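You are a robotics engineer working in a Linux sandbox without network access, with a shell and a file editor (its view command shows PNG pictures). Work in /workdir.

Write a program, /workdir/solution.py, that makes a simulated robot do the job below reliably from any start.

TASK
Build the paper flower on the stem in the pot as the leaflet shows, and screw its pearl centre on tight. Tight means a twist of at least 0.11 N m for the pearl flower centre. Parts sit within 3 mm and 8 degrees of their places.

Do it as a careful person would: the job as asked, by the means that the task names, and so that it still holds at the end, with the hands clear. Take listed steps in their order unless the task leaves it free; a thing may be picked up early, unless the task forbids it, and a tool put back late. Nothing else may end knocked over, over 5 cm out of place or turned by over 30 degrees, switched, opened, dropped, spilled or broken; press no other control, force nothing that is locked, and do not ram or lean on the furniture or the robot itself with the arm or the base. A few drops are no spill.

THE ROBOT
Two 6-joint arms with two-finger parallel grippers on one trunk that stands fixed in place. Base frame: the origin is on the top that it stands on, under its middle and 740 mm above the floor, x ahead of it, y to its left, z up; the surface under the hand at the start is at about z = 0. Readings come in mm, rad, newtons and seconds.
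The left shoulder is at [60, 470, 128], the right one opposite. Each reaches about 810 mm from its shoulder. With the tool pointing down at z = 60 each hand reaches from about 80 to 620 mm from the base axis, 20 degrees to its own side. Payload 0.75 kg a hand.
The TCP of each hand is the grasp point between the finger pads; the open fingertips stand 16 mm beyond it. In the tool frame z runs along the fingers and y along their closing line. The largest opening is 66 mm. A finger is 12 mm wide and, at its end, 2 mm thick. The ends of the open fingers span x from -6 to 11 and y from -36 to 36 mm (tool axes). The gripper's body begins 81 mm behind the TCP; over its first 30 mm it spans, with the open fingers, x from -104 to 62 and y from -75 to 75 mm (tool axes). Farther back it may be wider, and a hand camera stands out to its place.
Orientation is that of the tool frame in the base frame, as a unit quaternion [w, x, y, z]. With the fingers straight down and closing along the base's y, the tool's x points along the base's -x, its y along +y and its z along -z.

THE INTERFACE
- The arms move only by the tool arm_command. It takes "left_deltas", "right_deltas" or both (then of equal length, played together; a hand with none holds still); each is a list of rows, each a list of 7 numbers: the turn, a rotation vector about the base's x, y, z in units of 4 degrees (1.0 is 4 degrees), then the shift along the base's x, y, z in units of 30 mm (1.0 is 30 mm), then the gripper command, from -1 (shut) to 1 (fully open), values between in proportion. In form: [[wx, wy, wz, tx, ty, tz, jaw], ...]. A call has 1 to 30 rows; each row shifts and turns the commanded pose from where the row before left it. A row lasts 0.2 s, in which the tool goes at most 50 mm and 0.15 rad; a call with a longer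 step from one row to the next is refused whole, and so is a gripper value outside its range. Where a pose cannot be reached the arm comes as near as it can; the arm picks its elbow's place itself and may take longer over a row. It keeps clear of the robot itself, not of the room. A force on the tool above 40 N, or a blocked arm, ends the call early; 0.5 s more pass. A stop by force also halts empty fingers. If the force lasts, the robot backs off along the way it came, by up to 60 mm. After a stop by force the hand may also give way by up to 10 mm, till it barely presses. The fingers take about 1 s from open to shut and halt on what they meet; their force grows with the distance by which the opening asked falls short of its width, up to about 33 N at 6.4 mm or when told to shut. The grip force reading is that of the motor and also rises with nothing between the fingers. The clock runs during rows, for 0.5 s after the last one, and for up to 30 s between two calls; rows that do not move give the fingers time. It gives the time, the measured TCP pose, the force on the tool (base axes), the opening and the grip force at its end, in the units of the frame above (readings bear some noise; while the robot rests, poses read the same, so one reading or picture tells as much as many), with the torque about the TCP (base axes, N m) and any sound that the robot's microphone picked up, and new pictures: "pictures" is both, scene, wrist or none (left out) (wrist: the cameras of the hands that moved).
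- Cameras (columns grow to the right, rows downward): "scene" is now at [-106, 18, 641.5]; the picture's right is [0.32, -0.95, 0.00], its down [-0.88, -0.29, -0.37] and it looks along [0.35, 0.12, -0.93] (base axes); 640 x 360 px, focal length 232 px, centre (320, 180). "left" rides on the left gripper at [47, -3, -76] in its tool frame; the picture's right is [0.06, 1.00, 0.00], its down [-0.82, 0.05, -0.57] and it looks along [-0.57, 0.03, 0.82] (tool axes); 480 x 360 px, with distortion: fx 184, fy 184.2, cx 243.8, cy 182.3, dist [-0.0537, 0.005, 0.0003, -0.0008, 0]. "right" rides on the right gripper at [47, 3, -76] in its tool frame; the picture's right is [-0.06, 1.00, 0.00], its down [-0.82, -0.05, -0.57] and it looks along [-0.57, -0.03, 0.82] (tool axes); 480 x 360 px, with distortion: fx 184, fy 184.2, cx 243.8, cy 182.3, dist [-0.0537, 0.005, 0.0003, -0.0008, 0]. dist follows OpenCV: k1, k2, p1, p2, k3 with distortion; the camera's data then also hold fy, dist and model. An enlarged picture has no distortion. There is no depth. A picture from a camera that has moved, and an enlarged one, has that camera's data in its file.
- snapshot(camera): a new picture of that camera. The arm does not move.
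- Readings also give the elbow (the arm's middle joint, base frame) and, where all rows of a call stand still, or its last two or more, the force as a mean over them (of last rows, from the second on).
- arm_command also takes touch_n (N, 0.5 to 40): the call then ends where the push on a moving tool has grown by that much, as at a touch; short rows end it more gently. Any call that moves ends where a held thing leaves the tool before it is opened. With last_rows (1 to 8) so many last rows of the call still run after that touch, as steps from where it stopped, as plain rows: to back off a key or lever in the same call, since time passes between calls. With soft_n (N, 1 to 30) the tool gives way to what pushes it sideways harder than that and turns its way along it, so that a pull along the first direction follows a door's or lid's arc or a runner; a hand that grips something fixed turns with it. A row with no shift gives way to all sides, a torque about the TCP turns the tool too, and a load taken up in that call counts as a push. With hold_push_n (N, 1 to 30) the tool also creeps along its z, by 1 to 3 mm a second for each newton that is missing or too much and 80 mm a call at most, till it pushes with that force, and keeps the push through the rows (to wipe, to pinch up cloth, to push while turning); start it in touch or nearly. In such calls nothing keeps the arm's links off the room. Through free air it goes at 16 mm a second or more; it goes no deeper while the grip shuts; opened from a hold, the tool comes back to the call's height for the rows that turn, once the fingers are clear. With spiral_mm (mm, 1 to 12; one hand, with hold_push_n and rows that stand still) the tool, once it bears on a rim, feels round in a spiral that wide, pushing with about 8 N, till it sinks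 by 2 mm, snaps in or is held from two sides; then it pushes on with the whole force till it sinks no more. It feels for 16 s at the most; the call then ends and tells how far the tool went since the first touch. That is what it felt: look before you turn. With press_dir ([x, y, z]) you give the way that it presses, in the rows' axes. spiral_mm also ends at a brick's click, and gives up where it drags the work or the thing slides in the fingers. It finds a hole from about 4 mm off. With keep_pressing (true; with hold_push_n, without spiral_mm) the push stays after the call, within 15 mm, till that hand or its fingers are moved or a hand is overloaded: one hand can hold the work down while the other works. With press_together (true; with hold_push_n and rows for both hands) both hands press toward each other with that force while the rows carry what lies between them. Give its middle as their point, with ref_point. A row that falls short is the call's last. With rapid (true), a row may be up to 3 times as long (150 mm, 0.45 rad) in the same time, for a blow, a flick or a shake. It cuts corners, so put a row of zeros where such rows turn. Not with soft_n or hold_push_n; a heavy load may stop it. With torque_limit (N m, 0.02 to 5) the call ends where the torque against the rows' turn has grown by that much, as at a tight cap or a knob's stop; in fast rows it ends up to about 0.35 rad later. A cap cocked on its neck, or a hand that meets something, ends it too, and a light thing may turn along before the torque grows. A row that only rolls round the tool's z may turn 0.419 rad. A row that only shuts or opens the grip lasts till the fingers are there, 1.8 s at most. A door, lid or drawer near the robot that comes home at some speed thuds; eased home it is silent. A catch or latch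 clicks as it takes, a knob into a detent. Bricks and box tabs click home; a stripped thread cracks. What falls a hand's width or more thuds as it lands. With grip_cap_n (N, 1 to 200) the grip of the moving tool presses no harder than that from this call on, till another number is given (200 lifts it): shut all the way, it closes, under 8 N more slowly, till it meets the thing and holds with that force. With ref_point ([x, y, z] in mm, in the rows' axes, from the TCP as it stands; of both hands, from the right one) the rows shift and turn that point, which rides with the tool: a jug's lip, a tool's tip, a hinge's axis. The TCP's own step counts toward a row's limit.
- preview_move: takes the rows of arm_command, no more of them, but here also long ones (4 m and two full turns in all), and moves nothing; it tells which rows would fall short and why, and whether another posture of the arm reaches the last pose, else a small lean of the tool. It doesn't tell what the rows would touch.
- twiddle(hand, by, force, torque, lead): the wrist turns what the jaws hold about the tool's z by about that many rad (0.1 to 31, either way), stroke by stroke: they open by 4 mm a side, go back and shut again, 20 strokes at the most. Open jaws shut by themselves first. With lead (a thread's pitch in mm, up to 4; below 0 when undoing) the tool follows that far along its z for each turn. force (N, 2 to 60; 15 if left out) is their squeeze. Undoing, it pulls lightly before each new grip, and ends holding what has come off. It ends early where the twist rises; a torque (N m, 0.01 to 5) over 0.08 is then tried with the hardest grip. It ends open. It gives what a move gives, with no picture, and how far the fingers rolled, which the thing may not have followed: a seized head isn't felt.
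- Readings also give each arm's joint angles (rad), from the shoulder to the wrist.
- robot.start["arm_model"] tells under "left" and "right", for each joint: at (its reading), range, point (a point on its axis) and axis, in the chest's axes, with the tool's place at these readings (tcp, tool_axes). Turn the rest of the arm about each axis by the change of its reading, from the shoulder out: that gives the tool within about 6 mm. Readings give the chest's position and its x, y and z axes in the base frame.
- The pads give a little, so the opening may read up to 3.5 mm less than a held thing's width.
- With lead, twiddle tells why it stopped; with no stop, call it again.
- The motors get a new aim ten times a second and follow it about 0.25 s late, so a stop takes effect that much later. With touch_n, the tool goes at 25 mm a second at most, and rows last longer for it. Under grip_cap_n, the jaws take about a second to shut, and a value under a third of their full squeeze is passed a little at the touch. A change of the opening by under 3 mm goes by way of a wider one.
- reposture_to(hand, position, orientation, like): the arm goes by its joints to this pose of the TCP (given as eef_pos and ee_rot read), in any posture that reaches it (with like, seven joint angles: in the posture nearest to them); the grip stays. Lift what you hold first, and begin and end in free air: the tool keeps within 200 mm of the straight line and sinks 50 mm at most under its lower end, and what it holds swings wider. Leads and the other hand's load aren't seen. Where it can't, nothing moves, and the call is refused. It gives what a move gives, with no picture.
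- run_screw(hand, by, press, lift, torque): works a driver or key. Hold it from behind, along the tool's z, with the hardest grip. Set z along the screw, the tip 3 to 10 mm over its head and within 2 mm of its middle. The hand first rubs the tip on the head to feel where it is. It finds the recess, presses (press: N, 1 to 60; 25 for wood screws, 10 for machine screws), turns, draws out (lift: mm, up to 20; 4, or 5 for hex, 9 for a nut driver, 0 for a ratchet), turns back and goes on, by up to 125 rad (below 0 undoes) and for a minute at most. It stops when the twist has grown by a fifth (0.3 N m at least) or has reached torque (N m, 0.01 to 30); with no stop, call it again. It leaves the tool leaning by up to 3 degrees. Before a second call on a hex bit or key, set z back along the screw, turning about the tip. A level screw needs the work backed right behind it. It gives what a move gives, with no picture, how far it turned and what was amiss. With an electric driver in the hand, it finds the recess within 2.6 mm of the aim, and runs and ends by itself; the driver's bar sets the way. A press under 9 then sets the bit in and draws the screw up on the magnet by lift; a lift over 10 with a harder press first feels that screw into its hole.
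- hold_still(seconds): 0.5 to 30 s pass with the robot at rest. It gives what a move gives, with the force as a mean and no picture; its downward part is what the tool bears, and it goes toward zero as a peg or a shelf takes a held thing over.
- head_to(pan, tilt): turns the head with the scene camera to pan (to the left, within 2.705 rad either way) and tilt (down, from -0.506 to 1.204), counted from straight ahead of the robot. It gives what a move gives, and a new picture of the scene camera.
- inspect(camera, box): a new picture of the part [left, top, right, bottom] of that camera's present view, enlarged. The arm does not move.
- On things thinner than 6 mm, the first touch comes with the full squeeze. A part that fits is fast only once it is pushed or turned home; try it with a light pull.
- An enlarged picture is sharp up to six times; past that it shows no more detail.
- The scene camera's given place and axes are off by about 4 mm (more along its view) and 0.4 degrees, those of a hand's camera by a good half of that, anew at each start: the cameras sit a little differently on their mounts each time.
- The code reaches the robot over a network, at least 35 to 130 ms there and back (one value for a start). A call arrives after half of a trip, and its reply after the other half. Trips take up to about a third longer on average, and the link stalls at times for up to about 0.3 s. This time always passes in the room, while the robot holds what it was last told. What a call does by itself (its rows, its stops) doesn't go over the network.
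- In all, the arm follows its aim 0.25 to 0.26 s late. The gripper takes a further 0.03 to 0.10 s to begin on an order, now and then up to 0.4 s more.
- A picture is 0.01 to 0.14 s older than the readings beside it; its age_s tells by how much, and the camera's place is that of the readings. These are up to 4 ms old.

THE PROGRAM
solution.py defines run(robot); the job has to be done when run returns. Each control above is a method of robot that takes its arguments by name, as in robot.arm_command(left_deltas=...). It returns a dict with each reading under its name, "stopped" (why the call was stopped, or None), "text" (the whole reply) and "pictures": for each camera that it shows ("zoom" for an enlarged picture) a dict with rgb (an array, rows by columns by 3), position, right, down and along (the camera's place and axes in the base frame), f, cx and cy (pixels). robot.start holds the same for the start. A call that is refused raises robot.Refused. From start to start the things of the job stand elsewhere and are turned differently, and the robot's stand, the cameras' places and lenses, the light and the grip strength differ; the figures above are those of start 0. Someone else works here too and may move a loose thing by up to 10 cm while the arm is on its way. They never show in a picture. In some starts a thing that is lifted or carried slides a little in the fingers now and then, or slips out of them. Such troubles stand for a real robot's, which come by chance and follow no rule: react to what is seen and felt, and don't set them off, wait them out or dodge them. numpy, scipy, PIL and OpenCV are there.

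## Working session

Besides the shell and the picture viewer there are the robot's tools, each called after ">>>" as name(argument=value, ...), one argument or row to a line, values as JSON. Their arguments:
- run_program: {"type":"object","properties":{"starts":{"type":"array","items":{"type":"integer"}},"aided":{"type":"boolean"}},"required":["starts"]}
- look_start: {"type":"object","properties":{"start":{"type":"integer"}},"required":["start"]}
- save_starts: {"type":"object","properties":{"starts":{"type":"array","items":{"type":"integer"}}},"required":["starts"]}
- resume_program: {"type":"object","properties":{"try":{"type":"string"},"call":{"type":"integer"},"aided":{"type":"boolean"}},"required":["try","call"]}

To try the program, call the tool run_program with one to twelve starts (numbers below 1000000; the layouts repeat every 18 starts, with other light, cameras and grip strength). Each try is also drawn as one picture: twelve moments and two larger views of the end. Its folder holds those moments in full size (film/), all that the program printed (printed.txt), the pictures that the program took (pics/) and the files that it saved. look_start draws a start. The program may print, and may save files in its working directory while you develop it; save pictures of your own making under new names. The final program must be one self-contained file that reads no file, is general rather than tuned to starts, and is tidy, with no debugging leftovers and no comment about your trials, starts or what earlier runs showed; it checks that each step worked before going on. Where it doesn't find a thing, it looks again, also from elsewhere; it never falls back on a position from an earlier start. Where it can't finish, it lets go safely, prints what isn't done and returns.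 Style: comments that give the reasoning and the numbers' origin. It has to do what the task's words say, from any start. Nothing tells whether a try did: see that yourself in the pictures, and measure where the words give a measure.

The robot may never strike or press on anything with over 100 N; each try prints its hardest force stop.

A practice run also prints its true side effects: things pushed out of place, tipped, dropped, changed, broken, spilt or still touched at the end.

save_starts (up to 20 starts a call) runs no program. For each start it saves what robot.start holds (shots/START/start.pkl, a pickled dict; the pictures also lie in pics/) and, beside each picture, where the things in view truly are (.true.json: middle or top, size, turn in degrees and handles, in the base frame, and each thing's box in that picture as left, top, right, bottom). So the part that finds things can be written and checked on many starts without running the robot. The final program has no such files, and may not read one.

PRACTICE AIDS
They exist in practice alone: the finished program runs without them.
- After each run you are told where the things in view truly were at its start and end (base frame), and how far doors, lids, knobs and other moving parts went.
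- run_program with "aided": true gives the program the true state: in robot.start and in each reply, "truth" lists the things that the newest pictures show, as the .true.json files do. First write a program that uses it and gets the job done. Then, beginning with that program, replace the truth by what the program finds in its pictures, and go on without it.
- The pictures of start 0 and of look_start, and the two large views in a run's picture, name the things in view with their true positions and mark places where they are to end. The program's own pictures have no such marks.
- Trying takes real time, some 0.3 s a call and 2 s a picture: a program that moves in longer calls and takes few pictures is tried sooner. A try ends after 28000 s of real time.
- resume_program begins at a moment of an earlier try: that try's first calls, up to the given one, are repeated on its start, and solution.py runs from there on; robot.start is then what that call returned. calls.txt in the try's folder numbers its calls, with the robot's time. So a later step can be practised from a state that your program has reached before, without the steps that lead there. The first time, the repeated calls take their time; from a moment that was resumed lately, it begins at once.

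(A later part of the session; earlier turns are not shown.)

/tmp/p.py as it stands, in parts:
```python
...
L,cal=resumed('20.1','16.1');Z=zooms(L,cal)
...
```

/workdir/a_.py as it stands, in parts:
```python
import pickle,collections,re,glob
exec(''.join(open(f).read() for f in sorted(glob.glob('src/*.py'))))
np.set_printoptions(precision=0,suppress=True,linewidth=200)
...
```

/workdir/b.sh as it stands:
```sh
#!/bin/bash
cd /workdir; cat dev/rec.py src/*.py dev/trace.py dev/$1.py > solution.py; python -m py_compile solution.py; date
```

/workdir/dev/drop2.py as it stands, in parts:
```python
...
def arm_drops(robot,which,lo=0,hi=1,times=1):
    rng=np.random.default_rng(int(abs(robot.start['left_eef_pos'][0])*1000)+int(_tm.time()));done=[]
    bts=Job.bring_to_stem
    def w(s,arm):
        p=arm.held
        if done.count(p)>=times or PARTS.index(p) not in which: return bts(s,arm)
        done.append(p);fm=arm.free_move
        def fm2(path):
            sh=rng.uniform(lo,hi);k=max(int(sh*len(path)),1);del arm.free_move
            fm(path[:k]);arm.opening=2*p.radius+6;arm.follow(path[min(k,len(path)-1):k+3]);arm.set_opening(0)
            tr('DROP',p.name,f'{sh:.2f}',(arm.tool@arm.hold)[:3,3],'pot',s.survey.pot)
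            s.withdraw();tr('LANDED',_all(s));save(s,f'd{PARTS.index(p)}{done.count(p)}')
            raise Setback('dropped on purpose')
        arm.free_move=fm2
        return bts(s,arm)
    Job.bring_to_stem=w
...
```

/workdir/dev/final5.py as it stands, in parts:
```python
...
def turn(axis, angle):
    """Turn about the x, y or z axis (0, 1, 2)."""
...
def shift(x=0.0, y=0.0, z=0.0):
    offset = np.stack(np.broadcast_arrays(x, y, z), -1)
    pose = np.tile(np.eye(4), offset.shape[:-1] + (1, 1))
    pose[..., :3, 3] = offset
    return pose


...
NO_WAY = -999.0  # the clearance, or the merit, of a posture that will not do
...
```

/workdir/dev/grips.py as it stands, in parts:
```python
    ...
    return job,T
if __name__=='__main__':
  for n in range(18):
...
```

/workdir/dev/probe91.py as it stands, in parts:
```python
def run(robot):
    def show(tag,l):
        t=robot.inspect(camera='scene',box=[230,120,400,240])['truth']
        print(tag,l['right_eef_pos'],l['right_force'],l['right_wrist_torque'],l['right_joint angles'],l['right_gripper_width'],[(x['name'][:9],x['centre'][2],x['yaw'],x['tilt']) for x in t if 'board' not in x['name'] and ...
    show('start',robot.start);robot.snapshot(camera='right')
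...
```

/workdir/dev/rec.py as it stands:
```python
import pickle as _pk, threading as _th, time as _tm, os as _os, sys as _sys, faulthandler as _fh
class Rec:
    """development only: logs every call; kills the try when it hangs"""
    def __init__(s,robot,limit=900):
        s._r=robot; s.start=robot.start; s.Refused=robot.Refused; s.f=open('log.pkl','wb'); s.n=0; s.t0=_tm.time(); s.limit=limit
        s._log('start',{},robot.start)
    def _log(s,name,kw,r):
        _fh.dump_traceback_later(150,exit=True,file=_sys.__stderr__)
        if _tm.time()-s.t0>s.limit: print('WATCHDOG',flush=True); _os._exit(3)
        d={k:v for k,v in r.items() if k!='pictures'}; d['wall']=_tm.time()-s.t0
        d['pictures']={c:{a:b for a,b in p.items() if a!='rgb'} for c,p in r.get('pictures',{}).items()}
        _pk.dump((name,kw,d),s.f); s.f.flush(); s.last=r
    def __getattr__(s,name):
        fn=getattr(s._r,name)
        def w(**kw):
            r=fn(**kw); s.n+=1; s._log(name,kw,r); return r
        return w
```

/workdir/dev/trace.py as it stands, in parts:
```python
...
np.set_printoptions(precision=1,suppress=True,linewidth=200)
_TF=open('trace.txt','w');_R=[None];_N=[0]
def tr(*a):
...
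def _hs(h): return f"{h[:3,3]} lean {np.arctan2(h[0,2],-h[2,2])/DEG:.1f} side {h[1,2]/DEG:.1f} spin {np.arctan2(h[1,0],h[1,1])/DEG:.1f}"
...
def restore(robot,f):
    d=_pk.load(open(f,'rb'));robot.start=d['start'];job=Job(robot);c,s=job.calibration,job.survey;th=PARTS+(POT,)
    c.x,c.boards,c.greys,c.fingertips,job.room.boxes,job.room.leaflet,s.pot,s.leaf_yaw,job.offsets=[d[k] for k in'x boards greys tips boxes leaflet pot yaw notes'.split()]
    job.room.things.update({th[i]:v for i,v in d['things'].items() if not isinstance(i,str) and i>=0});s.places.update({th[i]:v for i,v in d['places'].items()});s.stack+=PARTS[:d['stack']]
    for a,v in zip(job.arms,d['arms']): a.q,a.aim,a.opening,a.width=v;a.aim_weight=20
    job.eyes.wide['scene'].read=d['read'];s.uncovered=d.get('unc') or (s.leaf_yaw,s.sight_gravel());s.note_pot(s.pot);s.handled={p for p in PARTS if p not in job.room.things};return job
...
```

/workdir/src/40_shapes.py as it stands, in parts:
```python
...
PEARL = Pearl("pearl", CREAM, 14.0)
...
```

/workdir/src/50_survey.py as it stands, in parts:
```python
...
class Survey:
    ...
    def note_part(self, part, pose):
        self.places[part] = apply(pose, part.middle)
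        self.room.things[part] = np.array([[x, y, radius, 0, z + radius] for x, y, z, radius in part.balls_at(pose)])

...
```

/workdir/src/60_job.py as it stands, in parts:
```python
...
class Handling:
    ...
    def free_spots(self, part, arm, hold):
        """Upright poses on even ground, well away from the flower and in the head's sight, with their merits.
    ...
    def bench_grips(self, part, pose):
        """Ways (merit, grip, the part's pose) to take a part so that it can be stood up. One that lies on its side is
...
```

>>> run_program(
  starts=[1,4,6,8,12,14,15,17],
  aided=true,
)

```text
start 1: the program ran to its end; ended at 411 s after 336 calls; force stops 0; side effects: none; picture: runs/081_start1/film.png
truly, at the start (base frame, mm): weighted flower pot middle [238.0, -17.0, 99.0], turned -1.0 degrees; green paper leaf pair middle [452.0, -240.0, 18.0], turned -68.0 degrees; green stem sleeve middle [473.0, 9.0, 23.0], turned 54.0 degrees; teal paper calyx middle [300.0, -328.0, 12.0], turned 83.0 degrees; large purple petal ring middle [490.0, 313.0, 21.0], turned 32.0 degrees; pink petal ring middle [263.0, 135.0, 18.0], turned -114.0 degrees; small white petal ring middle [141.0, -229.0, 7.0], turned 82.0 degrees; yellow stamen ring middle [416.0, -50.0, 6.0], turned -86.0 degrees; pearl flower centre middle [107.0, -97.0, 12.0], turned 26.0 degrees; leaf board middle [343.0, -235.0, 3.0], turned -90.0 degrees; petal board middle [346.0, 256.0, 3.0], turned -93.0 degrees; flower leaflet middle [624.0, -20.0, 133.0], turned -91.0 degrees; orange t-shirt middle [297.0, 537.0, 40.0], its own corners (two of the hem, then the upper outer ends) [[378.0, 557.0, 11.0], [298.0, 570.0, 6.0], [224.0, 604.0, 6.0], [329.0, 459.0, 11.0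]], the middle of its top edge [217.0, 499.0, 16.0], 19% lying open
truly, at the end (base frame, mm): weighted flower pot middle [238.0, -17.0, 99.0], turned -1.0 degrees; green paper leaf pair middle [239.0, -16.0, 82.0], turned 36.0 degrees; green stem sleeve middle [238.0, -18.0, 105.0], turned 34.0 degrees; teal paper calyx middle [241.0, -21.0, 133.0], turned -47.0 degrees; large purple petal ring middle [439.0, -21.0, 14.0], turned -61.0 degrees; pink petal ring middle [263.0, 135.0, 18.0], turned -114.0 degrees; small white petal ring middle [141.0, -229.0, 7.0], turned 82.0 degrees; yellow stamen ring middle [416.0, -50.0, 6.0], turned -86.0 degrees; pearl flower centre middle [107.0, -97.0, 12.0], turned 26.0 degrees; orange t-shirt middle [297.0, 537.0, 40.0], its own corners (two of the hem, then the upper outer ends) [[378.0, 557.0, 11.0], [298.0, 570.0, 6.0], [224.0, 604.0, 6.0], [329.0, 459.0, 11.0]], the middle of its top edge [217.0, 499.0, 16.0], 19% lying open; t-shirt tray middle [383.0, 543.0, 23.0], turned -90.0 degrees; blue t-shirt middle [467.0, 549.0, 34.0], its own corners (two of the hem, then the upper outer ends) [[514.0, 572.0, 6.0], [501.0, 512.0, 5.0], [479.0, 470.0, 5.0], [436.0, 579.0, 5.0]], the middle of its top edge [480.0, 493.0, 33.0], 19% lying open; petal board middle [346.0, 256.0, 3.0], turned -93.0 degrees; leaf board middle [343.0, -235.0, 3.0], turned -90.0 degrees
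Setback: dropped on purpose.
Setback: dropped on purpose.
Setback: no hand can take the purple ring as it lies.
Setback: no hand can take the purple ring as it lies.
Setback: no hand can take the purple ring as it lies.
Giving up: 4 attempts have failed.
Not done: the purple ring is not on the stem.
Not done: the pink ring is not on the stem.
Not done: the white ring is not on the stem.
Not done: the stamen ring is not on the stem.
Not done: the pearl is not on the stem.
Not done: the pearl is not screwed tight.

start 4: the program ran to its end; ended at 1259 s after 973 calls; force stops 0; side effects: none; picture: runs/081_start4/film.png
truly, at the start (base frame, mm): weighted flower pot middle [266.0, -13.0, 99.0], turned -176.0 degrees; green paper leaf pair middle [427.0, -214.0, 18.0], turned 65.0 degrees; green stem sleeve middle [398.0, -23.0, 23.0], turned -47.0 degrees; teal paper calyx middle [151.0, -312.0, 8.0], turned 91.0 degrees; large purple petal ring middle [406.0, 331.0, 21.0], turned 92.0 degrees; pink petal ring middle [245.0, 330.0, 18.0], turned -88.0 degrees; small white petal ring middle [304.0, -293.0, 13.0], turned 156.0 degrees; yellow stamen ring middle [203.0, 215.0, 11.0], turned -26.0 degrees; pearl flower centre middle [137.0, -19.0, 12.0], turned 3.0 degrees; leaf board middle [324.0, -263.0, 3.0], turned -89.0 degrees; petal board middle [349.0, 264.0, 3.0], turned -88.0 degrees; flower leaflet middle [623.0, -27.0, 133.0], turned -93.0 degrees
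truly, at the end (base frame, mm): weighted flower pot middle [266.0, -14.0, 99.0], turned -176.0 degrees; green paper leaf pair middle [265.0, -13.0, 82.0], turned 97.0 degrees; large purple petal ring middle [267.0, -13.0, 154.0], turned -111.0 degrees; pink petal ring middle [266.0, -13.0, 162.0], turned 99.0 degrees; small white petal ring middle [264.0, -15.0, 170.0], turned -138.0 degrees; yellow stamen ring middle [266.0, -14.0, 181.0], turned 128.0 degrees; pearl flower centre middle [127.0, 127.0, 14.0], turned 151.0 degrees; orange t-shirt middle [297.0, 537.0, 40.0], its own corners (two of the hem, then the upper outer ends) [[378.0, 557.0, 11.0], [298.0, 570.0, 6.0], [224.0, 604.0, 6.0], [329.0, 459.0, 11.0]], the middle of its top edge [217.0, 499.0, 16.0], 19% lying open; t-shirt tray middle [383.0, 543.0, 23.0], turned -90.0 degrees; blue t-shirt middle [467.0, 549.0, 34.0], its own corners (two of the hem, then the upper outer ends) [[514.0, 572.0, 6.0], [501.0, 512.0, 5.0], [479.0, 470.0, 5.0], [436.0, 579.0, 5.0]], the middle of its top edge [480.0, 493.0, 33.0], 19% lying open; leaf board middle [324.0, -263.0, 3.0], turned -89.0 degrees; petal board middle [349.0, 264.0, 3.0], turned -88.0 degrees
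Setback: the leaf pair is not where it was.
Setback: dropped on purpose.
Setback: dropped on purpose.
Setback: dropped on purpose.
Setback: dropped on purpose.
Setback: dropped on purpose.
Setback: dropped on purpose.
Setback: no hand can take the pearl to the stem.
Setback: no hand can take the pearl to the stem.
Setback: no hand can take the pearl to the stem.
Giving up: 4 attempts have failed.
Not done: the pearl is not on the stem.
Not done: the pearl is not screwed tight.

start 6: the program ran to its end; ended at 1088 s after 506 calls; force stops 0; side effects: none; picture: runs/081_start6/film.png
truly, at the start (base frame, mm): weighted flower pot middle [384.0, 8.0, 99.0], turned -170.0 degrees; green paper leaf pair middle [399.0, -147.0, 18.0], turned 154.0 degrees; green stem sleeve middle [347.0, 133.0, 29.0], turned -174.0 degrees; teal paper calyx middle [353.0, -292.0, 12.0], turned 148.0 degrees; large purple petal ring middle [482.0, 340.0, 21.0], turned -70.0 degrees; pink petal ring middle [187.0, 279.0, 16.0], turned 59.0 degrees; small white petal ring middle [213.0, -89.0, 10.0], turned 14.0 degrees; yellow stamen ring middle [157.0, 33.0, 6.0], turned 54.0 degrees; pearl flower centre middle [448.0, -281.0, 18.0], turned -73.0 degrees; leaf board middle [324.0, -229.0, 3.0], turned -87.0 degrees; petal board middle [341.0, 267.0, 3.0], turned -88.0 degrees; flower leaflet middle [630.0, 11.0, 133.0], turned -91.0 degrees
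truly, at the end (base frame, mm): weighted flower pot middle [384.0, 8.0, 99.0], turned -170.0 degrees; green paper leaf pair middle [385.0, 8.0, 82.0], turned -88.0 degrees; green stem sleeve middle [383.0, 8.0, 105.0], turned 169.0 degrees; teal paper calyx middle [380.0, 5.0, 133.0], turned -144.0 degrees; large purple petal ring middle [468.0, 75.0, 33.0], turned 57.0 degrees; pink petal ring middle [186.0, 279.0, 16.0], turned 59.0 degrees; small white petal ring middle [212.0, -89.0, 10.0], turned 14.0 degrees; yellow stamen ring middle [157.0, 33.0, 6.0], turned 54.0 degrees; pearl flower centre middle [448.0, -281.0, 18.0], turned -73.0 degrees; orange t-shirt middle [297.0, 537.0, 40.0], its own corners (two of the hem, then the upper outer ends) [[378.0, 556.0, 11.0], [298.0, 570.0, 6.0], [224.0, 604.0, 6.0], [329.0, 459.0, 11.0]], the middle of its top edge [217.0, 499.0, 16.0], 19% lying open; t-shirt tray middle [383.0, 543.0, 23.0], turned -90.0 degrees; blue t-shirt middle [467.0, 549.0, 34.0], its own corners (two of the hem, then the upper outer ends) [[514.0, 572.0, 6.0], [501.0, 512.0, 5.0], [480.0, 470.0, 5.0], [436.0, 579.0, 5.0]], the middle of its top edge [480.0, 493.0, 33.0], 19% lying open; petal board middle [341.0, 267.0, 3.0], turned -88.0 degrees; leaf board middle [324.0, -229.0, 3.0], turned -87.0 degrees
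Setback: the leaf pair is not where it was.
Setback: dropped on purpose.
Setback: dropped on purpose.
Setback: the purple ring is nowhere to be seen.
Setback: the purple ring is nowhere to be seen.
Setback: the purple ring is nowhere to be seen.
Giving up: 4 attempts have failed.
Not done: the purple ring is not on the stem.
Not done: the pink ring is not on the stem.
Not done: the white ring is not on the stem.
Not done: the stamen ring is not on the stem.
Not done: the pearl is not on the stem.
Not done: the pearl is not screwed tight.

start 8: the program ran to its end; ended at 1210 s after 942 calls; force stops 0; side effects: none; picture: runs/081_start8/film.png
truly, at the start (base frame, mm): weighted flower pot middle [371.0, -6.0, 99.0], turned 41.0 degrees; green paper leaf pair middle [447.0, -328.0, 18.0], turned -156.0 degrees; green stem sleeve middle [148.0, 44.0, 23.0], turned 166.0 degrees; teal paper calyx middle [290.0, -414.0, 9.0], turned -13.0 degrees; large purple petal ring middle [380.0, 274.0, 21.0], turned 14.0 degrees; pink petal ring middle [52.0, 125.0, 12.0], turned -89.0 degrees; small white petal ring middle [194.0, -51.0, 7.0], turned -87.0 degrees; yellow stamen ring middle [250.0, 316.0, 12.0], turned -147.0 degrees; pearl flower centre middle [63.0, -244.0, 12.0], turned -178.0 degrees; leaf board middle [318.0, -266.0, 3.0], turned -88.0 degrees; petal board middle [350.0, 253.0, 3.0], turned -89.0 degrees; flower leaflet middle [627.0, -6.0, 133.0], turned -88.0 degrees
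truly, at the end (base frame, mm): weighted flower pot middle [323.0, 11.0, 99.0], turned 47.0 degrees; green paper leaf pair middle [323.0, 11.0, 82.0], turned 169.0 degrees; large purple petal ring middle [323.0, 11.0, 154.0], turned -94.0 degrees; pink petal ring middle [323.0, 11.0, 163.0], turned 52.0 degrees; small white petal ring middle [323.0, 9.0, 171.0], turned -84.0 degrees; yellow stamen ring middle [323.0, 11.0, 183.0], turned -91.0 degrees; pearl flower centre middle [301.0, -18.0, 179.0], turned 82.0 degrees; orange t-shirt middle [297.0, 537.0, 40.0], its own corners (two of the hem, then the upper outer ends) [[378.0, 557.0, 11.0], [298.0, 570.0, 6.0], [224.0, 604.0, 6.0], [329.0, 459.0, 11.0]], the middle of its top edge [217.0, 499.0, 16.0], 19% lying open; t-shirt tray middle [383.0, 543.0, 23.0], turned -90.0 degrees; blue t-shirt middle [467.0, 549.0, 34.0], its own corners (two of the hem, then the upper outer ends) [[514.0, 572.0, 6.0], [501.0, 512.0, 5.0], [479.0, 470.0, 5.0], [436.0, 579.0, 5.0]], the middle of its top edge [480.0, 493.0, 33.0], 19% lying open; leaf board middle [318.0, -266.0, 3.0], turned -88.0 degrees; petal board middle [350.0, 253.0, 3.0], turned -89.0 degrees
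Setback: dropped on purpose.
Setback: dropped on purpose.
Setback: dropped on purpose.
Setback: the pink ring has shifted in the fingers.
Setback: dropped on purpose.
Setback: dropped on purpose.
Setback: dropped on purpose.
Setback: the pearl is not where it was.
Setback: the pearl is not where it was.
Setback: the pearl is not where it was.
Giving up: 4 attempts have failed.
Not done: the pearl is not on the stem.
Not done: the pearl is not screwed tight.

start 12: the program ran to its end; ended at 908 s after 562 calls; force stops 0; side effects: none; picture: runs/081_start12/film.png
truly, at the start (base frame, mm): weighted flower pot middle [266.0, 9.0, 99.0], turned -91.0 degrees; green paper leaf pair middle [416.0, -126.0, 18.0], turned 27.0 degrees; green stem sleeve middle [274.0, 352.0, 29.0], turned -162.0 degrees; teal paper calyx middle [391.0, -366.0, 12.0], turned 32.0 degrees; large purple petal ring middle [366.0, 170.0, 21.0], turned -92.0 degrees; pink petal ring middle [111.0, 240.0, 12.0], turned 166.0 degrees; small white petal ring middle [105.0, -133.0, 7.0], turned 119.0 degrees; yellow stamen ring middle [90.0, 130.0, 6.0], turned -158.0 degrees; pearl flower centre middle [125.0, -364.0, 12.0], turned 15.0 degrees; petal board middle [352.0, 260.0, 3.0], turned -92.0 degrees; leaf board middle [350.0, -244.0, 3.0], turned -87.0 degrees; flower leaflet middle [625.0, -2.0, 133.0], turned -91.0 degrees; orange t-shirt middle [297.0, 537.0, 40.0], its own corners (two of the hem, then the upper outer ends) [[378.0, 556.0, 11.0], [298.0, 570.0, 6.0], [224.0, 604.0, 6.0], [329.0, 459.0, 11.0]], the middle of its top edge [217.0, 499.0, 16.0], 19% lying open; t-shirt tray middle [383.0, 543.0, 23.0], turned -90.0 degrees
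truly, at the end (base frame, mm): weighted flower pot middle [266.0, 9.0, 99.0], turned -91.0 degrees; green paper leaf pair middle [266.0, 9.0, 82.0], turned 21.0 degrees; large purple petal ring middle [265.0, 9.0, 155.0], turned 170.0 degrees; pink petal ring middle [238.0, 29.0, 181.0], turned 144.0 degrees; small white petal ring middle [105.0, -133.0, 7.0], turned 119.0 degrees; yellow stamen ring middle [90.0, 130.0, 6.0], turned -158.0 degrees; pearl flower centre middle [125.0, -364.0, 12.0], turned 15.0 degrees; orange t-shirt middle [297.0, 537.0, 40.0], its own corners (two of the hem, then the upper outer ends) [[378.0, 556.0, 11.0], [298.0, 570.0, 6.0], [224.0, 604.0, 6.0], [329.0, 459.0, 11.0]], the middle of its top edge [217.0, 499.0, 16.0], 19% lying open; t-shirt tray middle [383.0, 543.0, 23.0], turned -90.0 degrees; blue t-shirt middle [467.0, 549.0, 34.0], its own corners (two of the hem, then the upper outer ends) [[514.0, 572.0, 6.0], [501.0, 512.0, 5.0], [480.0, 470.0, 5.0], [436.0, 579.0, 5.0]], the middle of its top edge [480.0, 493.0, 33.0], 19% lying open; petal board middle [351.0, 260.0, 3.0], turned -92.0 degrees; leaf board middle [350.0, -244.0, 3.0], turned -87.0 degrees
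Setback: dropped on purpose.
Setback: dropped on purpose.
Setback: dropped on purpose.
Setback: the purple ring is nowhere to be seen.
Setback: the purple ring is nowhere to be seen.
Setback: the purple ring is nowhere to be seen.
Giving up: 4 attempts have failed.
Not done: the pink ring is not on the stem.
Not done: the white ring is not on the stem.
Not done: the stamen ring is not on the stem.
Not done: the pearl is not on the stem.
Not done: the pearl is not screwed tight.

start 14: the program ran to its end; ended at 875 s after 704 calls; force stops 0; side effects: none; picture: runs/081_start14/film.png
truly, at the start (base frame, mm): weighted flower pot middle [215.0, -82.0, 99.0], turned -76.0 degrees; green paper leaf pair middle [280.0, -347.0, 18.0], turned 79.0 degrees; green stem sleeve middle [275.0, 79.0, 29.0], turned -22.0 degrees; teal paper calyx middle [55.0, -236.0, 6.0], turned 78.0 degrees; large purple petal ring middle [442.0, 227.0, 21.0], turned 29.0 degrees; pink petal ring middle [199.0, 220.0, 17.0], turned -40.0 degrees; small white petal ring middle [436.0, -78.0, 7.0], turned 153.0 degrees; yellow stamen ring middle [437.0, 82.0, 12.0], turned 27.0 degrees; pearl flower centre middle [406.0, -225.0, 18.0], turned -63.0 degrees; petal board middle [343.0, 165.0, 3.0], turned -90.0 degrees; leaf board middle [346.0, -344.0, 3.0], turned -97.0 degrees; flower leaflet middle [621.0, -116.0, 133.0], turned -90.0 degrees; orange t-shirt middle [297.0, 437.0, 40.0], its own corners (two of the hem, then the upper outer ends) [[378.0, 456.0, 11.0], [298.0, 470.0, 6.0], [224.0, 504.0, 6.0], [329.0, 359.0, 11.0]], the middle of its top edge [217.0, 399.0, 16.0], 19% lying open; t-shirt tray middle [383.0, 443.0, 23.0], turned -90.0 degrees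; blue t-shirt middle [467.0, 449.0, 34.0], its own corners (two of the hem, then the upper outer ends) [[514.0, 472.0, 6.0], [501.0, 412.0, 5.0], [480.0, 370.0, 5.0], [436.0, 479.0, 5.0]], the middle of its top edge [480.0, 393.0, 33.0], 19% lying open
truly, at the end (base frame, mm): weighted flower pot middle [215.0, -82.0, 99.0], turned -76.0 degrees; green paper leaf pair middle [216.0, -81.0, 82.0], turned -129.0 degrees; green stem sleeve middle [216.0, -82.0, 104.0], turned 78.0 degrees; teal paper calyx middle [214.0, -85.0, 133.0], turned -104.0 degrees; large purple petal ring middle [216.0, -82.0, 154.0], turned -101.0 degrees; pink petal ring middle [214.0, -82.0, 162.0], turned 172.0 degrees; small white petal ring middle [218.0, -83.0, 171.0], turned -24.0 degrees; yellow stamen ring middle [237.0, -76.0, 184.0], turned -39.0 degrees; pearl flower centre middle [407.0, -225.0, 18.0], turned -63.0 degrees; orange t-shirt middle [297.0, 437.0, 40.0], its own corners (two of the hem, then the upper outer ends) [[378.0, 456.0, 11.0], [298.0, 470.0, 6.0], [224.0, 504.0, 6.0], [329.0, 359.0, 11.0]], the middle of its top edge [217.0, 399.0, 16.0], 19% lying open; t-shirt tray middle [383.0, 443.0, 23.0], turned -90.0 degrees; leaf board middle [347.0, -344.0, 3.0], turned -97.0 degrees; blue t-shirt middle [467.0, 449.0, 34.0], its own corners (two of the hem, then the upper outer ends) [[514.0, 472.0, 6.0], [501.0, 412.0, 5.0], [480.0, 370.0, 5.0], [436.0, 479.0, 5.0]], the middle of its top edge [480.0, 393.0, 33.0], 19% lying open; petal board middle [343.0, 165.0, 3.0], turned -90.0 degrees
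Setback: dropped on purpose.
Setback: dropped on purpose.
Setback: dropped on purpose.
Setback: dropped on purpose.
Setback: the white ring is not where it was.
Setback: dropped on purpose.
Setback: the stamen ring is not where it was.
Setback: the stamen ring is not where it was.
Setback: the stamen ring is not where it was.
Giving up: 4 attempts have failed.
Not done: the stamen ring is not on the stem.
Not done: the pearl is not on the stem.
Not done: the pearl is not screwed tight.

start 15: the program ran to its end; ended at 842 s after 678 calls; force stops 1, the hardest at 58 N; side effects: none; picture: runs/081_start15/film.png
truly, at the start (base frame, mm): weighted flower pot middle [372.0, -96.0, 99.0], turned 143.0 degrees; green paper leaf pair middle [439.0, -377.0, 18.0], turned -91.0 degrees; green stem sleeve middle [492.0, -35.0, 23.0], turned -134.0 degrees; teal paper calyx middle [237.0, -422.0, 12.0], turned -144.0 degrees; large purple petal ring middle [447.0, 206.0, 21.0], turned 28.0 degrees; pink petal ring middle [200.0, 84.0, 18.0], turned -117.0 degrees; small white petal ring middle [193.0, -260.0, 12.0], turned -112.0 degrees; yellow stamen ring middle [203.0, 209.0, 12.0], turned -70.0 degrees; pearl flower centre middle [131.0, -63.0, 12.0], turned -42.0 degrees; leaf board middle [343.0, -335.0, 3.0], turned -90.0 degrees; petal board middle [336.0, 161.0, 3.0], turned -93.0 degrees; flower leaflet middle [625.0, -178.0, 133.0], turned -88.0 degrees
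truly, at the end (base frame, mm): weighted flower pot middle [371.0, -97.0, 99.0], turned 143.0 degrees; green paper leaf pair middle [371.0, -97.0, 82.0], turned 143.0 degrees; green stem sleeve middle [371.0, -96.0, 104.0], turned -52.0 degrees; teal paper calyx middle [374.0, -94.0, 133.0], turned 45.0 degrees; large purple petal ring middle [371.0, -97.0, 154.0], turned 144.0 degrees; pink petal ring middle [371.0, -97.0, 162.0], turned -49.0 degrees; small white petal ring middle [371.0, -86.0, 194.0], turned 16.0 degrees; yellow stamen ring middle [203.0, 208.0, 12.0], turned -70.0 degrees; pearl flower centre middle [131.0, -63.0, 12.0], turned -42.0 degrees; orange t-shirt middle [297.0, 437.0, 40.0], its own corners (two of the hem, then the upper outer ends) [[378.0, 456.0, 11.0], [298.0, 470.0, 6.0], [224.0, 504.0, 6.0], [329.0, 359.0, 11.0]], the middle of its top edge [217.0, 399.0, 16.0], 19% lying open; t-shirt tray middle [383.0, 443.0, 23.0], turned -90.0 degrees; leaf board middle [343.0, -335.0, 3.0], turned -90.0 degrees; blue t-shirt middle [467.0, 449.0, 34.0], its own corners (two of the hem, then the upper outer ends) [[514.0, 472.0, 6.0], [501.0, 412.0, 5.0], [480.0, 370.0, 5.0], [436.0, 479.0, 5.0]], the middle of its top edge [480.0, 393.0, 33.0], 19% lying open; petal board middle [336.0, 161.0, 3.0], turned -93.0 degrees
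Setback: dropped on purpose.
Setback: dropped on purpose.
Setback: dropped on purpose.
Setback: dropped on purpose.
Setback: the white ring is not where it was.
Setback: the white ring is not in the fingers.
Setback: the white ring is not where it was.
Giving up: 4 attempts have failed.
Not done: the white ring is not on the stem.
Not done: the stamen ring is not on the stem.
Not done: the pearl is not on the stem.
Not done: the pearl is not screwed tight.

start 17: the program ran to its end; ended at 1057 s after 770 calls; force stops 0; side effects: none; picture: runs/081_start17/film.png
truly, at the start (base frame, mm): weighted flower pot middle [201.0, -75.0, 99.0], turned -177.0 degrees; green paper leaf pair middle [439.0, -121.0, 14.0], turned 124.0 degrees; green stem sleeve middle [222.0, 52.0, 10.0], turned 176.0 degrees; teal paper calyx middle [267.0, -425.0, 10.0], turned -167.0 degrees; large purple petal ring middle [406.0, 283.0, 21.0], turned 87.0 degrees; pink petal ring middle [202.0, 268.0, 18.0], turned 145.0 degrees; small white petal ring middle [413.0, -352.0, 13.0], turned -150.0 degrees; yellow stamen ring middle [479.0, 14.0, 6.0], turned -106.0 degrees; pearl flower centre middle [52.0, -279.0, 12.0], turned -32.0 degrees; leaf board middle [343.0, -285.0, 3.0], turned -90.0 degrees; petal board middle [343.0, 222.0, 3.0], turned -93.0 degrees; flower leaflet middle [633.0, -53.0, 133.0], turned -89.0 degrees
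truly, at the end (base frame, mm): weighted flower pot middle [113.0, -87.0, 99.0], turned -176.0 degrees; green paper leaf pair middle [112.0, -88.0, 82.0], turned 163.0 degrees; teal paper calyx middle [116.0, -85.0, 133.0], turned 43.0 degrees; large purple petal ring middle [113.0, -86.0, 154.0], turned 137.0 degrees; pink petal ring middle [113.0, -86.0, 162.0], turned -14.0 degrees; small white petal ring middle [114.0, -84.0, 170.0], turned 59.0 degrees; yellow stamen ring middle [113.0, -86.0, 181.0], turned 164.0 degrees; pearl flower centre middle [109.0, -158.0, 12.0], turned -121.0 degrees; orange t-shirt middle [297.0, 487.0, 40.0], its own corners (two of the hem, then the upper outer ends) [[378.0, 506.0, 11.0], [298.0, 520.0, 6.0], [224.0, 554.0, 6.0], [329.0, 409.0, 11.0]], the middle of its top edge [217.0, 449.0, 16.0], 19% lying open; t-shirt tray middle [383.0, 493.0, 23.0], turned -90.0 degrees; blue t-shirt middle [467.0, 499.0, 34.0], its own corners (two of the hem, then the upper outer ends) [[514.0, 522.0, 6.0], [501.0, 462.0, 5.0], [480.0, 420.0, 5.0], [436.0, 529.0, 5.0]], the middle of its top edge [480.0, 443.0, 33.0], 19% lying open; leaf board middle [343.0, -285.0, 3.0], turned -90.0 degrees; petal board middle [343.0, 222.0, 3.0], turned -93.0 degrees
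Setback: dropped on purpose.
Setback: dropped on purpose.
Setback: dropped on purpose.
Setback: dropped on purpose.
Setback: dropped on purpose.
Setback: no clear way for the right arm.
Setback: no clear way for the right arm.
Setback: no clear way for the right arm.
Setback: dropped on purpose.
Giving up: 4 attempts have failed.
Not done: the pearl is not on the stem.
Not done: the pearl is not screwed tight.
```

```bash
cd /workdir && cat dev/src_final5/*.py > solution.py
```

```text
(no output)
```

```bash
cd /workdir && for s in 15 4; do R=runs/081_start$s; echo == $s; n=$(grep -n DROP $R/trace.txt | tail -1 | cut -d: -f1); tail -n +$n $R/trace.txt | grep -vE "q0\.[0-4]|pot_turn|Covered|Thread|purple ring q|settle|set_opening [1-9]|stamen ring q" | sed 's/LANDED.*pinkpe/LANDED/' | cut -c1-175 | head -36; done
```

```text
== 15
[560 724s] DROP white ring 0.93 [363.5 -92.3 228.6] pot [364.5 -93.5  -0. ]
[565 0s] LANDED[372.0, -97.0, 164.0] t8; smalwh[364.0, -111.0, 190.0] t57; yellst[203.0, 208.0, 12.0] t0; pearfl[131.0, -63.0, 12.0] t0
[565 0s] STATE d51 call 565
[565 0s] SETBACK dropped on purpose
[579 0s]   rec scene white ring q0.54 [ 355.3 -107.4   78. ] ax[34.4  0.1] tilt 36.9 yaw 5.2 o201
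[579 0s]   rec scene white ring q0.71 [ 370.9 -107.8  172.9] ax[-31.8 -33.7] tilt 53.9 yaw 47.4 o203
[579 0s]   rec scene white ring q0.53 [ 357.4 -104.3  185.8] ax[-29.4 -31.5] tilt 48.7 yaw 47.2 o204
[579 0s]   rec scene white ring q0.56 [ 343.6 -100.7  199.6] ax[-27.2 -33.6] tilt 49.0 yaw 43.7 o205
[581 0s]   rec scene pearl q0.74 [121.8 -61.7   0.9] ax[-1.7  0.8] tilt 1.9 yaw 3.2 o207
[586 0s]   rec scene white ring q0.56 [ 355.3 -107.2   78. ] ax[34.1 -0. ] tilt 36.5 yaw 5.9 o212
[586 0s]   rec scene white ring q0.51 [ 357.4 -104.5  185.8] ax[-29.8 -29.5] tilt 47.1 yaw 42.5 o215
[586 0s] choose_grip None
[586 0s] choose_grip pick white ring right [ 5.2  0.  19. ] lean -42.0 side 0.0 spin -54.0
[588 0s] SETBACK the white ring is not where it was
[604 0s]   rec scene white ring q0.56 [ 391.1 -105.9   77.7] ax[29.5 -1.4] tilt 31.1 yaw 8.5 o226
[604 0s]   rec scene white ring q0.54 [ 379.4 -103.5   91.6] ax[29.7 -0.8] tilt 31.2 yaw 7.9 o227
[604 0s]   rec scene white ring q0.93 [368.  -87.9 172.8] ax[-11.9  44. ] tilt 52.7 yaw 23.3 o228
[604 0s]   rec scene white ring q0.95 [355.1 -85.9 185.9] ax[-10.6  45. ] tilt 53.8 yaw 22.1 o229
[604 0s]   rec scene white ring q0.81 [341.6 -83.8 199.5] ax[-9.2 46. ] tilt 54.9 yaw 22.4 o230
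[606 0s]   rec scene pearl q0.74 [121.8 -61.7   0.9] ax[-1.7  0.8] tilt 1.9 yaw 3.2 o232
[615 0s]   rec scene white ring q0.58 [ 391.  -105.8   77.6] ax[29.6 -1.6] tilt 31.2 yaw 8.4 o237
[615 0s]   rec scene white ring q0.54 [ 379.4 -103.4   91.6] ax[29.7 -0.8] tilt 31.2 yaw 7.8 o238
[615 0s]   rec scene white ring q0.94 [368.  -87.9 172.8] ax[-11.8  44. ] tilt 52.7 yaw 23.2 o239
[615 0s]   rec scene white ring q0.95 [355.1 -85.9 185.9] ax[-10.6  45. ] tilt 53.8 yaw 22.0 o240
[615 0s]   rec scene white ring q0.81 [341.6 -83.8 199.5] ax[-9.3 46. ] tilt 54.9 yaw 22.3 o241
[615 0s] choose_grip white ring left [ 0.2  0.  19. ] lean 38.0 side 0.0 spin -72.0
[617 0s]   rec left white ring q1.00 [351.7 -86.1 188.2] ax[-12.   45.3] tilt 54.9 yaw 22.2 o242
[617 0s]   fit 2 left white ring q0.98 [351.5 -86.3 188. ] ax[-10.8  45.3] tilt 54.4 yaw 21.7 o243
[619 778s] glide left to [346.7 -57.7 206.7] miss [-0.   0.1 -1.1] F[1.7, -4.4, -0.9]
[620 0s]   rec left white ring q1.00 [351.3 -86.1 188.5] ax[-9.8 45.6] tilt 54.5 yaw 20.8 o244
[620 0s]   fit 3 left white ring q0.98 [351.4 -86.  188.5] ax[-10.8  45.4] tilt 54.5 yaw 21.7 o245
[622 781s] glide left to [348.6 -65.4 191.2] miss [0.5 0.3 0.5] F[1.3, -2.5, -1.4]
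[625 784s] feed True -0.2,2.0,-3/0 2.2,1.9,-5/0 2.6,2.4,-6/0
[649 808s] feed False 0.9,0.3,27/0 -0.6,0.0,23/0 0.1,-0.3,20/0 -0.7,-0.3,17/0 -0.7,0.0,16/0 1.4,0.2,12/0 0.6,-0.1,9/0 -0.7,-0.2,7/0 0.2,0.5,7/1 1.2,0.3,6/1 1.4,0.8,5/2 1.0,1.0
[650 809s] set_opening 0 -> 0.0 25.2N
[650 809s] SETBACK the white ring is not in the fingers
== 4
[729 911s] DROP pearl 0.86 [273.1 -21.2 228.8] pot [271.5 -20.8   0. ]
[734 0s] LANDED[266.0, -13.0, 162.0] t0; smalwh[264.0, -15.0, 170.0] t0; yellst[266.0, -14.0, 181.0] t0; pearfl[175.0, 231.0, 14.0] t90
[734 0s] STATE d71 call 734
[734 0s] SETBACK dropped on purpose
[744 0s]   rec scene pearl q0.99 [173.5 232.7   6.9] ax[ 54.3 -18.3] tilt 89.5 yaw 6.4 o288
[746 0s]   rec scene pearl q0.99 [173.8 232.9   6.3] ax[ 54.3 -18.4] tilt 89.8 yaw 6.9 o294
[747 0s] choose_grip None
[747 0s] choose_grip pick pearl left [10.  0. 11.] lean -90.0 side 0.0 spin 30.0
[749 0s]   rec left pearl q0.95 [172.1 229.9  12.7] ax[ 54.4 -17.9] tilt 91.0 yaw 6.2 o300
[749 0s]   fit 2 left pearl q0.97 [171.9 230.   12.8] ax[ 54.4 -18.1] tilt 89.7 yaw 5.3 o301
[751 931s] glide left to [181.7 228.   45.8] miss [ 1.   0.7 -0.8] F[-0.5, 0.5, -1.3]
[752 0s]   rec left pearl q0.94 [171.8 230.   13.2] ax[ 54.5 -17.7] tilt 90.2 yaw 3.9 o302
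[752 0s]   fit 3 left pearl q0.96 [171.9 230.1  13. ] ax[ 54.4 -18. ] tilt 89.9 yaw 6.2 o303
[754 934s] glide left to [181.7 227.9  24. ] miss [ 0.2  0.4 -0.1] F[-0.2, -1.3, -2.0]
[754 934s] feed True 0.2,0.4,-190/0
[754 934s] feed True 0.2,0.4,-190/0
[755 935s] set_opening 0 -> 26.3 32.9N
[755 935s] grasp [10.1  0.  10.9] lean -89.9 side -0.2 spin 30.1 w26.3
[759 946s] glide left to [131.6 122.8  34.4] miss [-0.2  1.5 -0.9] F[1.1, -0.2, -0.7]
[764 950s] feed True -0.2,1.6,-181/0 0.2,-0.5,-182/1 0.1,0.1,-184/1 0.0,0.2,-187/0 0.1,-0.4,-189/0 0.1,-0.4,-190/0
[768 0s]   rec scene pearl q0.96 [127.7 113.3   7.9] ax[29.  49.4] tilt 91.4 yaw -12.8 o304
[769 0s] choose_grip None
[769 0s] choose_grip pick pearl left [10.  0. 11.] lean -90.0 side 0.0 spin -60.0
[771 0s]   rec left pearl q0.92 [127.4 113.1  11.5] ax[28.1 49.9] tilt 91.8 yaw -9.8 o310
[771 0s]   fit 2 left pearl q0.93 [127.3 113.   11.8] ax[28.3 49.8] tilt 90.9 yaw -11.8 o311
[773 967s] glide left to [130.3 123.   44.4] miss [-0.6  1.  -0.1] F[-1.4, 4.3, -2.5]
[774 0s]   rec left pearl q0.84 [127.2 112.9  12.6] ax[28. 50.] tilt 91.3 yaw -15.5 o312
[774 0s]   fit 3 left pearl q0.90 [127.2 113.   12.2] ax[28. 50.] tilt 91.1 yaw -9.7 o313
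[776 970s] glide left to [130.4 122.9  22.9] miss [-0.3  2.5 -1.8] F[-0.6, 1.4, -3.4]
[776 970s] feed True -0.4,2.6,-193/0
[779 973s] feed True -0.1,0.0,-192/0
[780 975s] set_opening 0 -> 26.6 33.2N
[780 975s] grasp [10.1  0.   9.6] lean -89.8 side -0.1 spin -60.2 w26.6
[784 984s] glide left to [131.6 122.8  33. ] miss [-0.5  1.6 -0.7] F[-0.2, 1.5, -1.9]
[788 988s] feed True -0.6,1.7,-182/0 1.3,-1.3,-183/2 -0.6,1.6,-186/0 0.5,-0.7,-188/0 -0.9,0.2,-192/0
[792 0s]   rec scene pearl q0.96 [131.1 111.7   7.6] ax[29.  49.4] tilt 91.7 yaw 16.7 o314
```

```bash
cd /workdir && cat > t_.py <<'EOF'
import pickle,types,glob
src=''.join(open(f).read() for f in ['dev/rec.py']+sorted(glob.glob('src/*.py')))+open('dev/trace.py').read().replace("open('trace.txt','w')","open('/tmp/trace.txt','w')")
exec(src)
def load(n):
    f=open(f'runs/{n}/log.pkl','rb');L=[]
    try:
        while 1: L.append(pickle.load(f))
    except Exception: return L
if __name__=='__main__':
    for i,(n,k,d) in enumerate(load('081_start15')):
        if d.get('stopped'): print(i,d['stopped'][:150],list(k),d['left_eef_pos'],d['right_eef_pos'])
    job=restore(types.SimpleNamespace(Refused=OSError),'runs/081_start4/state_d71.pkl')
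    for p,ax in (([173.8,232.9,13],[54.3,-18.4]),([127.7,113.3,13],[29,49.4])):
        h=np.arctan2(ax[1],ax[0]);pose=shift(*p)@turn(2,h)@turn(1,np.pi/2);job.survey.note_part(PEARL,pose)
        for m,g,_ in job.bench_grips(PEARL,pose):
            if m>-500: print(p,g.arm.hand,_hs(g.hold),round(m),round(max((s[0] for s in job.free_spots(PEARL,*g)),default=NO_WAY)))
EOF
./py t_.py; for s in 8 14; do R=runs/081_start$s; echo == $s; n=$(grep -n DROP $R/trace.txt | tail -1 | cut -d: -f1); tail -n +$n $R/trace.txt | grep -vE "scene.*q0\.[0-4]|pot_turn|Covered|Thread|purple ring q|settle|set_opening [1-9]" | sed 's/LANDED.*smalwh/LANDED/' | cut -c1-130 | head -20; done
```

```text
627 stopped in row 7 (left hand): the force on the tool passed its limit at 58 N (the readings are from after the stop); the commanded pose is now the mea ['left_deltas'] [374.7, -50.8, 178.7] [247.1, -480.6, 298.7]
[173.8, 232.9, 13] left [10.  0. 11.] lean -90.0 side 0.0 spin 0.0 -29 21
[173.8, 232.9, 13] left [ 8.5  0.  14.4] lean -60.0 side 0.0 spin 0.0 27 -1005
[173.8, 232.9, 13] left [-0.7  0.  15.6] lean 35.0 side 0.0 spin 180.0 11 4
[173.8, 232.9, 13] left [-2.2  0.  15.2] lean 48.0 side 0.0 spin 180.0 17 -1001
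[127.7, 113.3, 13] left [10.  0. 11.] lean -90.0 side 0.0 spin 0.0 -30 21
[127.7, 113.3, 13] left [ 8.5  0.  14.4] lean -60.0 side 0.0 spin 0.0 25 -1005
[127.7, 113.3, 13] left [-0.7  0.  15.6] lean 35.0 side 0.0 spin 180.0 16 4
[127.7, 113.3, 13] left [-2.2  0.  15.2] lean 48.0 side 0.0 spin 180.0 22 -1001
== 8
[871 1156s] DROP pearl 0.89 [331.3  12.3 230.3] pot [327.  12.   0.]
[876 0s] LANDED[323.0, 9.0, 171.0] t8; yellst[323.0, 11.0, 183.0] t8; pearfl[301.0, -18.0, 179.0] t30
[876 0s] STATE d71 call 876
[876 0s] SETBACK dropped on purpose
[889 0s]   rec scene pearl q0.50 [366.6 -15.9  82.8] ax[ 52.1 -16.9] tilt 72.8 yaw 7.7 o319
[889 0s]   rec scene pearl q0.63 [280.3 -12.  191.8] ax[ 22.4 -18.8] tilt 30.7 yaw -19.3 o321
[894 0s]   rec scene pearl q0.63 [280.2 -12.  191.7] ax[ 22.7 -18.9] tilt 31.0 yaw -18.8 o330
[894 0s]   rec scene pearl q0.50 [263.8 -13.5 216.2] ax[ 13.3 -13.5] tilt 19.3 yaw 26.0 o332
[894 0s] choose_grip pearl right [ 3.9  0.  20.2] lean -18.0 side 0.0 spin 0.0
[896 0s]   pearl q0.55 [287.7 -10.2 197.1] ax[ 16.6 -20.2] tilt 27.2 yaw -30.4 moved [7.5 1.8 5.4] o333
[896 0s] SETBACK the pearl is not where it was
[910 0s]   rec scene pearl q0.65 [280.2 -12.  191.8] ax[ 22.6 -18.9] tilt 31.0 yaw -18.7 o342
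[910 0s]   rec scene pearl q0.50 [271.9 -11.8 206.1] ax[ 14.7 -18.1] tilt 23.9 yaw 3.8 o343
[918 0s]   rec scene pearl q0.50 [366.6 -15.8  82.6] ax[ 51.7 -17.3] tilt 72.1 yaw 6.8 o348
[918 0s]   rec scene pearl q0.62 [280.4 -11.9 191.7] ax[ 22.4 -19.1] tilt 30.9 yaw -19.2 o350
[918 0s] choose_grip pearl right [ 3.9  0.  20.2] lean -18.0 side 0.0 spin -30.0
[920 0s]   pearl q0.47 [287.1 -17.4 191.5] ax[ 16.1 -19.7] tilt 26.4 yaw -29.8 moved [ 6.7 -5.5 -0.3] o353
[920 0s] SETBACK the pearl is not where it was
[934 0s]   rec scene pearl q0.65 [280.3 -11.9 191.8] ax[ 22.6 -19.1] tilt 31.1 yaw -19.2 o362
[934 0s]   rec scene pearl q0.50 [272.  -11.6 206.3] ax[ 14.3 -18.3] tilt 23.9 yaw 6.6 o363
== 14
[637 816s] DROP stamen ring 0.96 [211.1 -81.5 227.8] pot [211.1 -81.   -0. ]
[643 0s] LANDED[218.0, -83.0, 171.0] t8; yellst[237.0, -76.0, 184.0] t42; pearfl[407.0, -225.0, 18.0] t0
[643 0s] STATE d61 call 643
[643 0s] SETBACK dropped on purpose
[655 0s]   rec scene stamen ring q0.77 [226.  -74.6 183.2] ax[37.1  3.2] tilt 40.5 yaw -4.4 o251
[655 0s]   rec scene stamen ring q0.76 [216.1 -72.3 197.3] ax[37.2  3.2] tilt 40.6 yaw -7.7 o252
[655 0s]   rec scene stamen ring q0.78 [206.2 -70.  211.2] ax[37.3  3.2] tilt 40.8 yaw 2.7 o253
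[656 0s]   rec scene pearl q0.74 [ 403.3 -225.7    6.7] ax[-3.4  2.2] tilt 4.1 yaw 9.9 o254
[659 0s]   rec scene stamen ring q0.77 [226.  -74.6 183.2] ax[37.   3.4] tilt 40.5 yaw -5.8 o259
[659 0s]   rec scene stamen ring q0.77 [216.1 -72.3 197.3] ax[37.1  3.2] tilt 40.6 yaw -7.4 o260
[659 0s]   rec scene stamen ring q0.78 [206.2 -70.  211.2] ax[37.3  3.2] tilt 40.8 yaw 2.9 o261
[659 0s] choose_grip stamen ring right [ 1.2  0.  18.7] lean 26.0 side 0.0 spin 180.0
[661 0s]   rec right stamen ring q0.17 [215.3 -80.  205.5] ax[34.4 -3.7] tilt 37.2 yaw -6.9 o262
[661 0s]   fit 2 right stamen ring q0.28 [214.  -81.1 198.1] ax[30.5 -0.3] tilt 32.2 yaw -24.1 o263
[661 0s] SETBACK the stamen ring is not where it was
[674 0s]   rec scene stamen ring q0.76 [226.  -74.6 183.2] ax[37.1  3.2] tilt 40.5 yaw -8.3 o271
[674 0s]   rec scene stamen ring q0.76 [216.1 -72.3 197.3] ax[37.2  3.2] tilt 40.6 yaw -7.4 o272
[674 0s]   rec scene stamen ring q0.78 [206.2 -70.  211.2] ax[37.3  3.2] tilt 40.8 yaw 2.8 o273
[675 0s]   rec scene pearl q0.76 [ 403.6 -225.8    6.3] ax[-3.3  2.3] tilt 4.0 yaw 10.0 o274
[682 0s]   rec scene stamen ring q0.72 [226.  -74.5 183.3] ax[36.7  2.8] tilt 40.0 yaw -21.3 o279
```

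```bash
cd /workdir && grep -n "^class Covered" -A16 src/40_shapes.py; for s in 6 12; do R=runs/081_start$s; echo == $s; n=$(grep -n DROP $R/trace.txt | tail -1 | cut -d: -f1); tail -n +$n $R/trace.txt | grep -E "LANDED|STATE|scene purple" | sed 's/LANDED.*largpu/LANDED/' | cut -c1-125 | head -7; done; for s in 4 8 14 15 17; do grep "STATE d" runs/081_start$s/trace.txt | awk '{printf "%s:%s ",$4,$6}'; echo; done; ./py mont.py m1.png 3 480 $(for s in 6 12; do R=runs/081_start$s; n=$(grep -n DROP $R/trace.txt | tail -1 | cut -d: -f1); tail -n +$n $R/trace.txt | grep "scene purple" | head -3 | awk '{print "'$R'/"$NF".jpg"}'; done)
```

```text
159:class Covered:
160-    """A ring whose hub is hidden by what sits on it."""
161-
162-    def __init__(self, ring):
163-        self.ring, self.middle, self.cell = ring, ring.middle, ring.cell
164-
165-    def lines(self, eye):
166-        return self.ring.lines(eye)[-1:]
167-
168-
169-class Fingers:
170-    """The ends of the two black fingers in tool axes, as their own hand's camera sees them."""
171-
172-    middle = FINGERTIPS
173-    CORNERS = np.array([[11, 7.6, 3.4], [8.8, 1.6, 15.4], [8.8, 0, 15.4], [-1.3, 0, 15.4], [-3, 0.4, 3.4]])
174-
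175-    def __init__(self, width):
== 6
[282 0s] LANDED[468.0, 75.0, 33.0] t34; pinkpe[186.0, 279.0, 16.0] t11; smalwh[212.0, -89.0, 10.0] t9; yellst[157.0, 33.0, 6.
[282 0s] STATE d31 call 282
[288 0s]   rec scene purple ring q0.09 [477.  302.4   3. ] ax[23.9 -8.7] tilt 26.4 yaw 15.7 o094
[293 0s]   rec scene purple ring q0.31 [401.8  40.4  74.6] ax[15.3 16.2] tilt 22.9 yaw 10.0 o095
[293 0s]   rec scene purple ring q0.23 [441.4  30.   85.1] ax[4.4 3.9] tilt 5.9 yaw 12.6 o096
[293 0s]   rec scene purple ring q0.21 [389.   23.5 143.6] ax[-9.  22.2] tilt 24.7 yaw -4.4 o097
[293 0s]   rec scene purple ring q0.23 [375.1  23.6 157.5] ax[-7.5 19.9] tilt 21.8 yaw 42.4 o098
== 12
[459 0s] LANDED[265.0, 9.0, 155.0] t8; pinkpe[238.0, 29.0, 181.0] t39; smalwh[105.0, -133.0, 7.0] t0; yellst[90.0, 130.0, 6.0
[459 0s] STATE d41 call 459
[461 0s]   rec scene purple ring q0.19 [259.9  28.8 140.2] ax[-0.3  0. ] tilt 0.3 yaw 16.1 o149
[466 0s]   rec scene purple ring q0.22 [259.7  28.8 140.5] ax[-0.3  0. ] tilt 0.3 yaw 18.4 o150
[494 0s]   rec scene purple ring q0.20 [259.9  28.8 140.2] ax[-0.3  0. ] tilt 0.3 yaw 16.1 o153
[499 0s]   rec scene purple ring q0.21 [259.8  28.8 140.5] ax[-0.3  0. ] tilt 0.3 yaw 18.4 o154
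[529 0s]   rec scene purple ring q0.19 [259.9  28.8 140.1] ax[-0.3  0. ] tilt 0.3 yaw 15.7 o159
d21:189 d31:278 d41:423 d51:530 d61:632 d71:734 
d21:174 d31:272 d41:440 d51:599 d61:698 d71:876 
d21:176 d31:268 d41:418 d51:507 d61:643 
d21:166 d31:295 d41:423 d51:565 
d21:196 d31:278 d41:379 d51:502 d61:615 d71:770 
```

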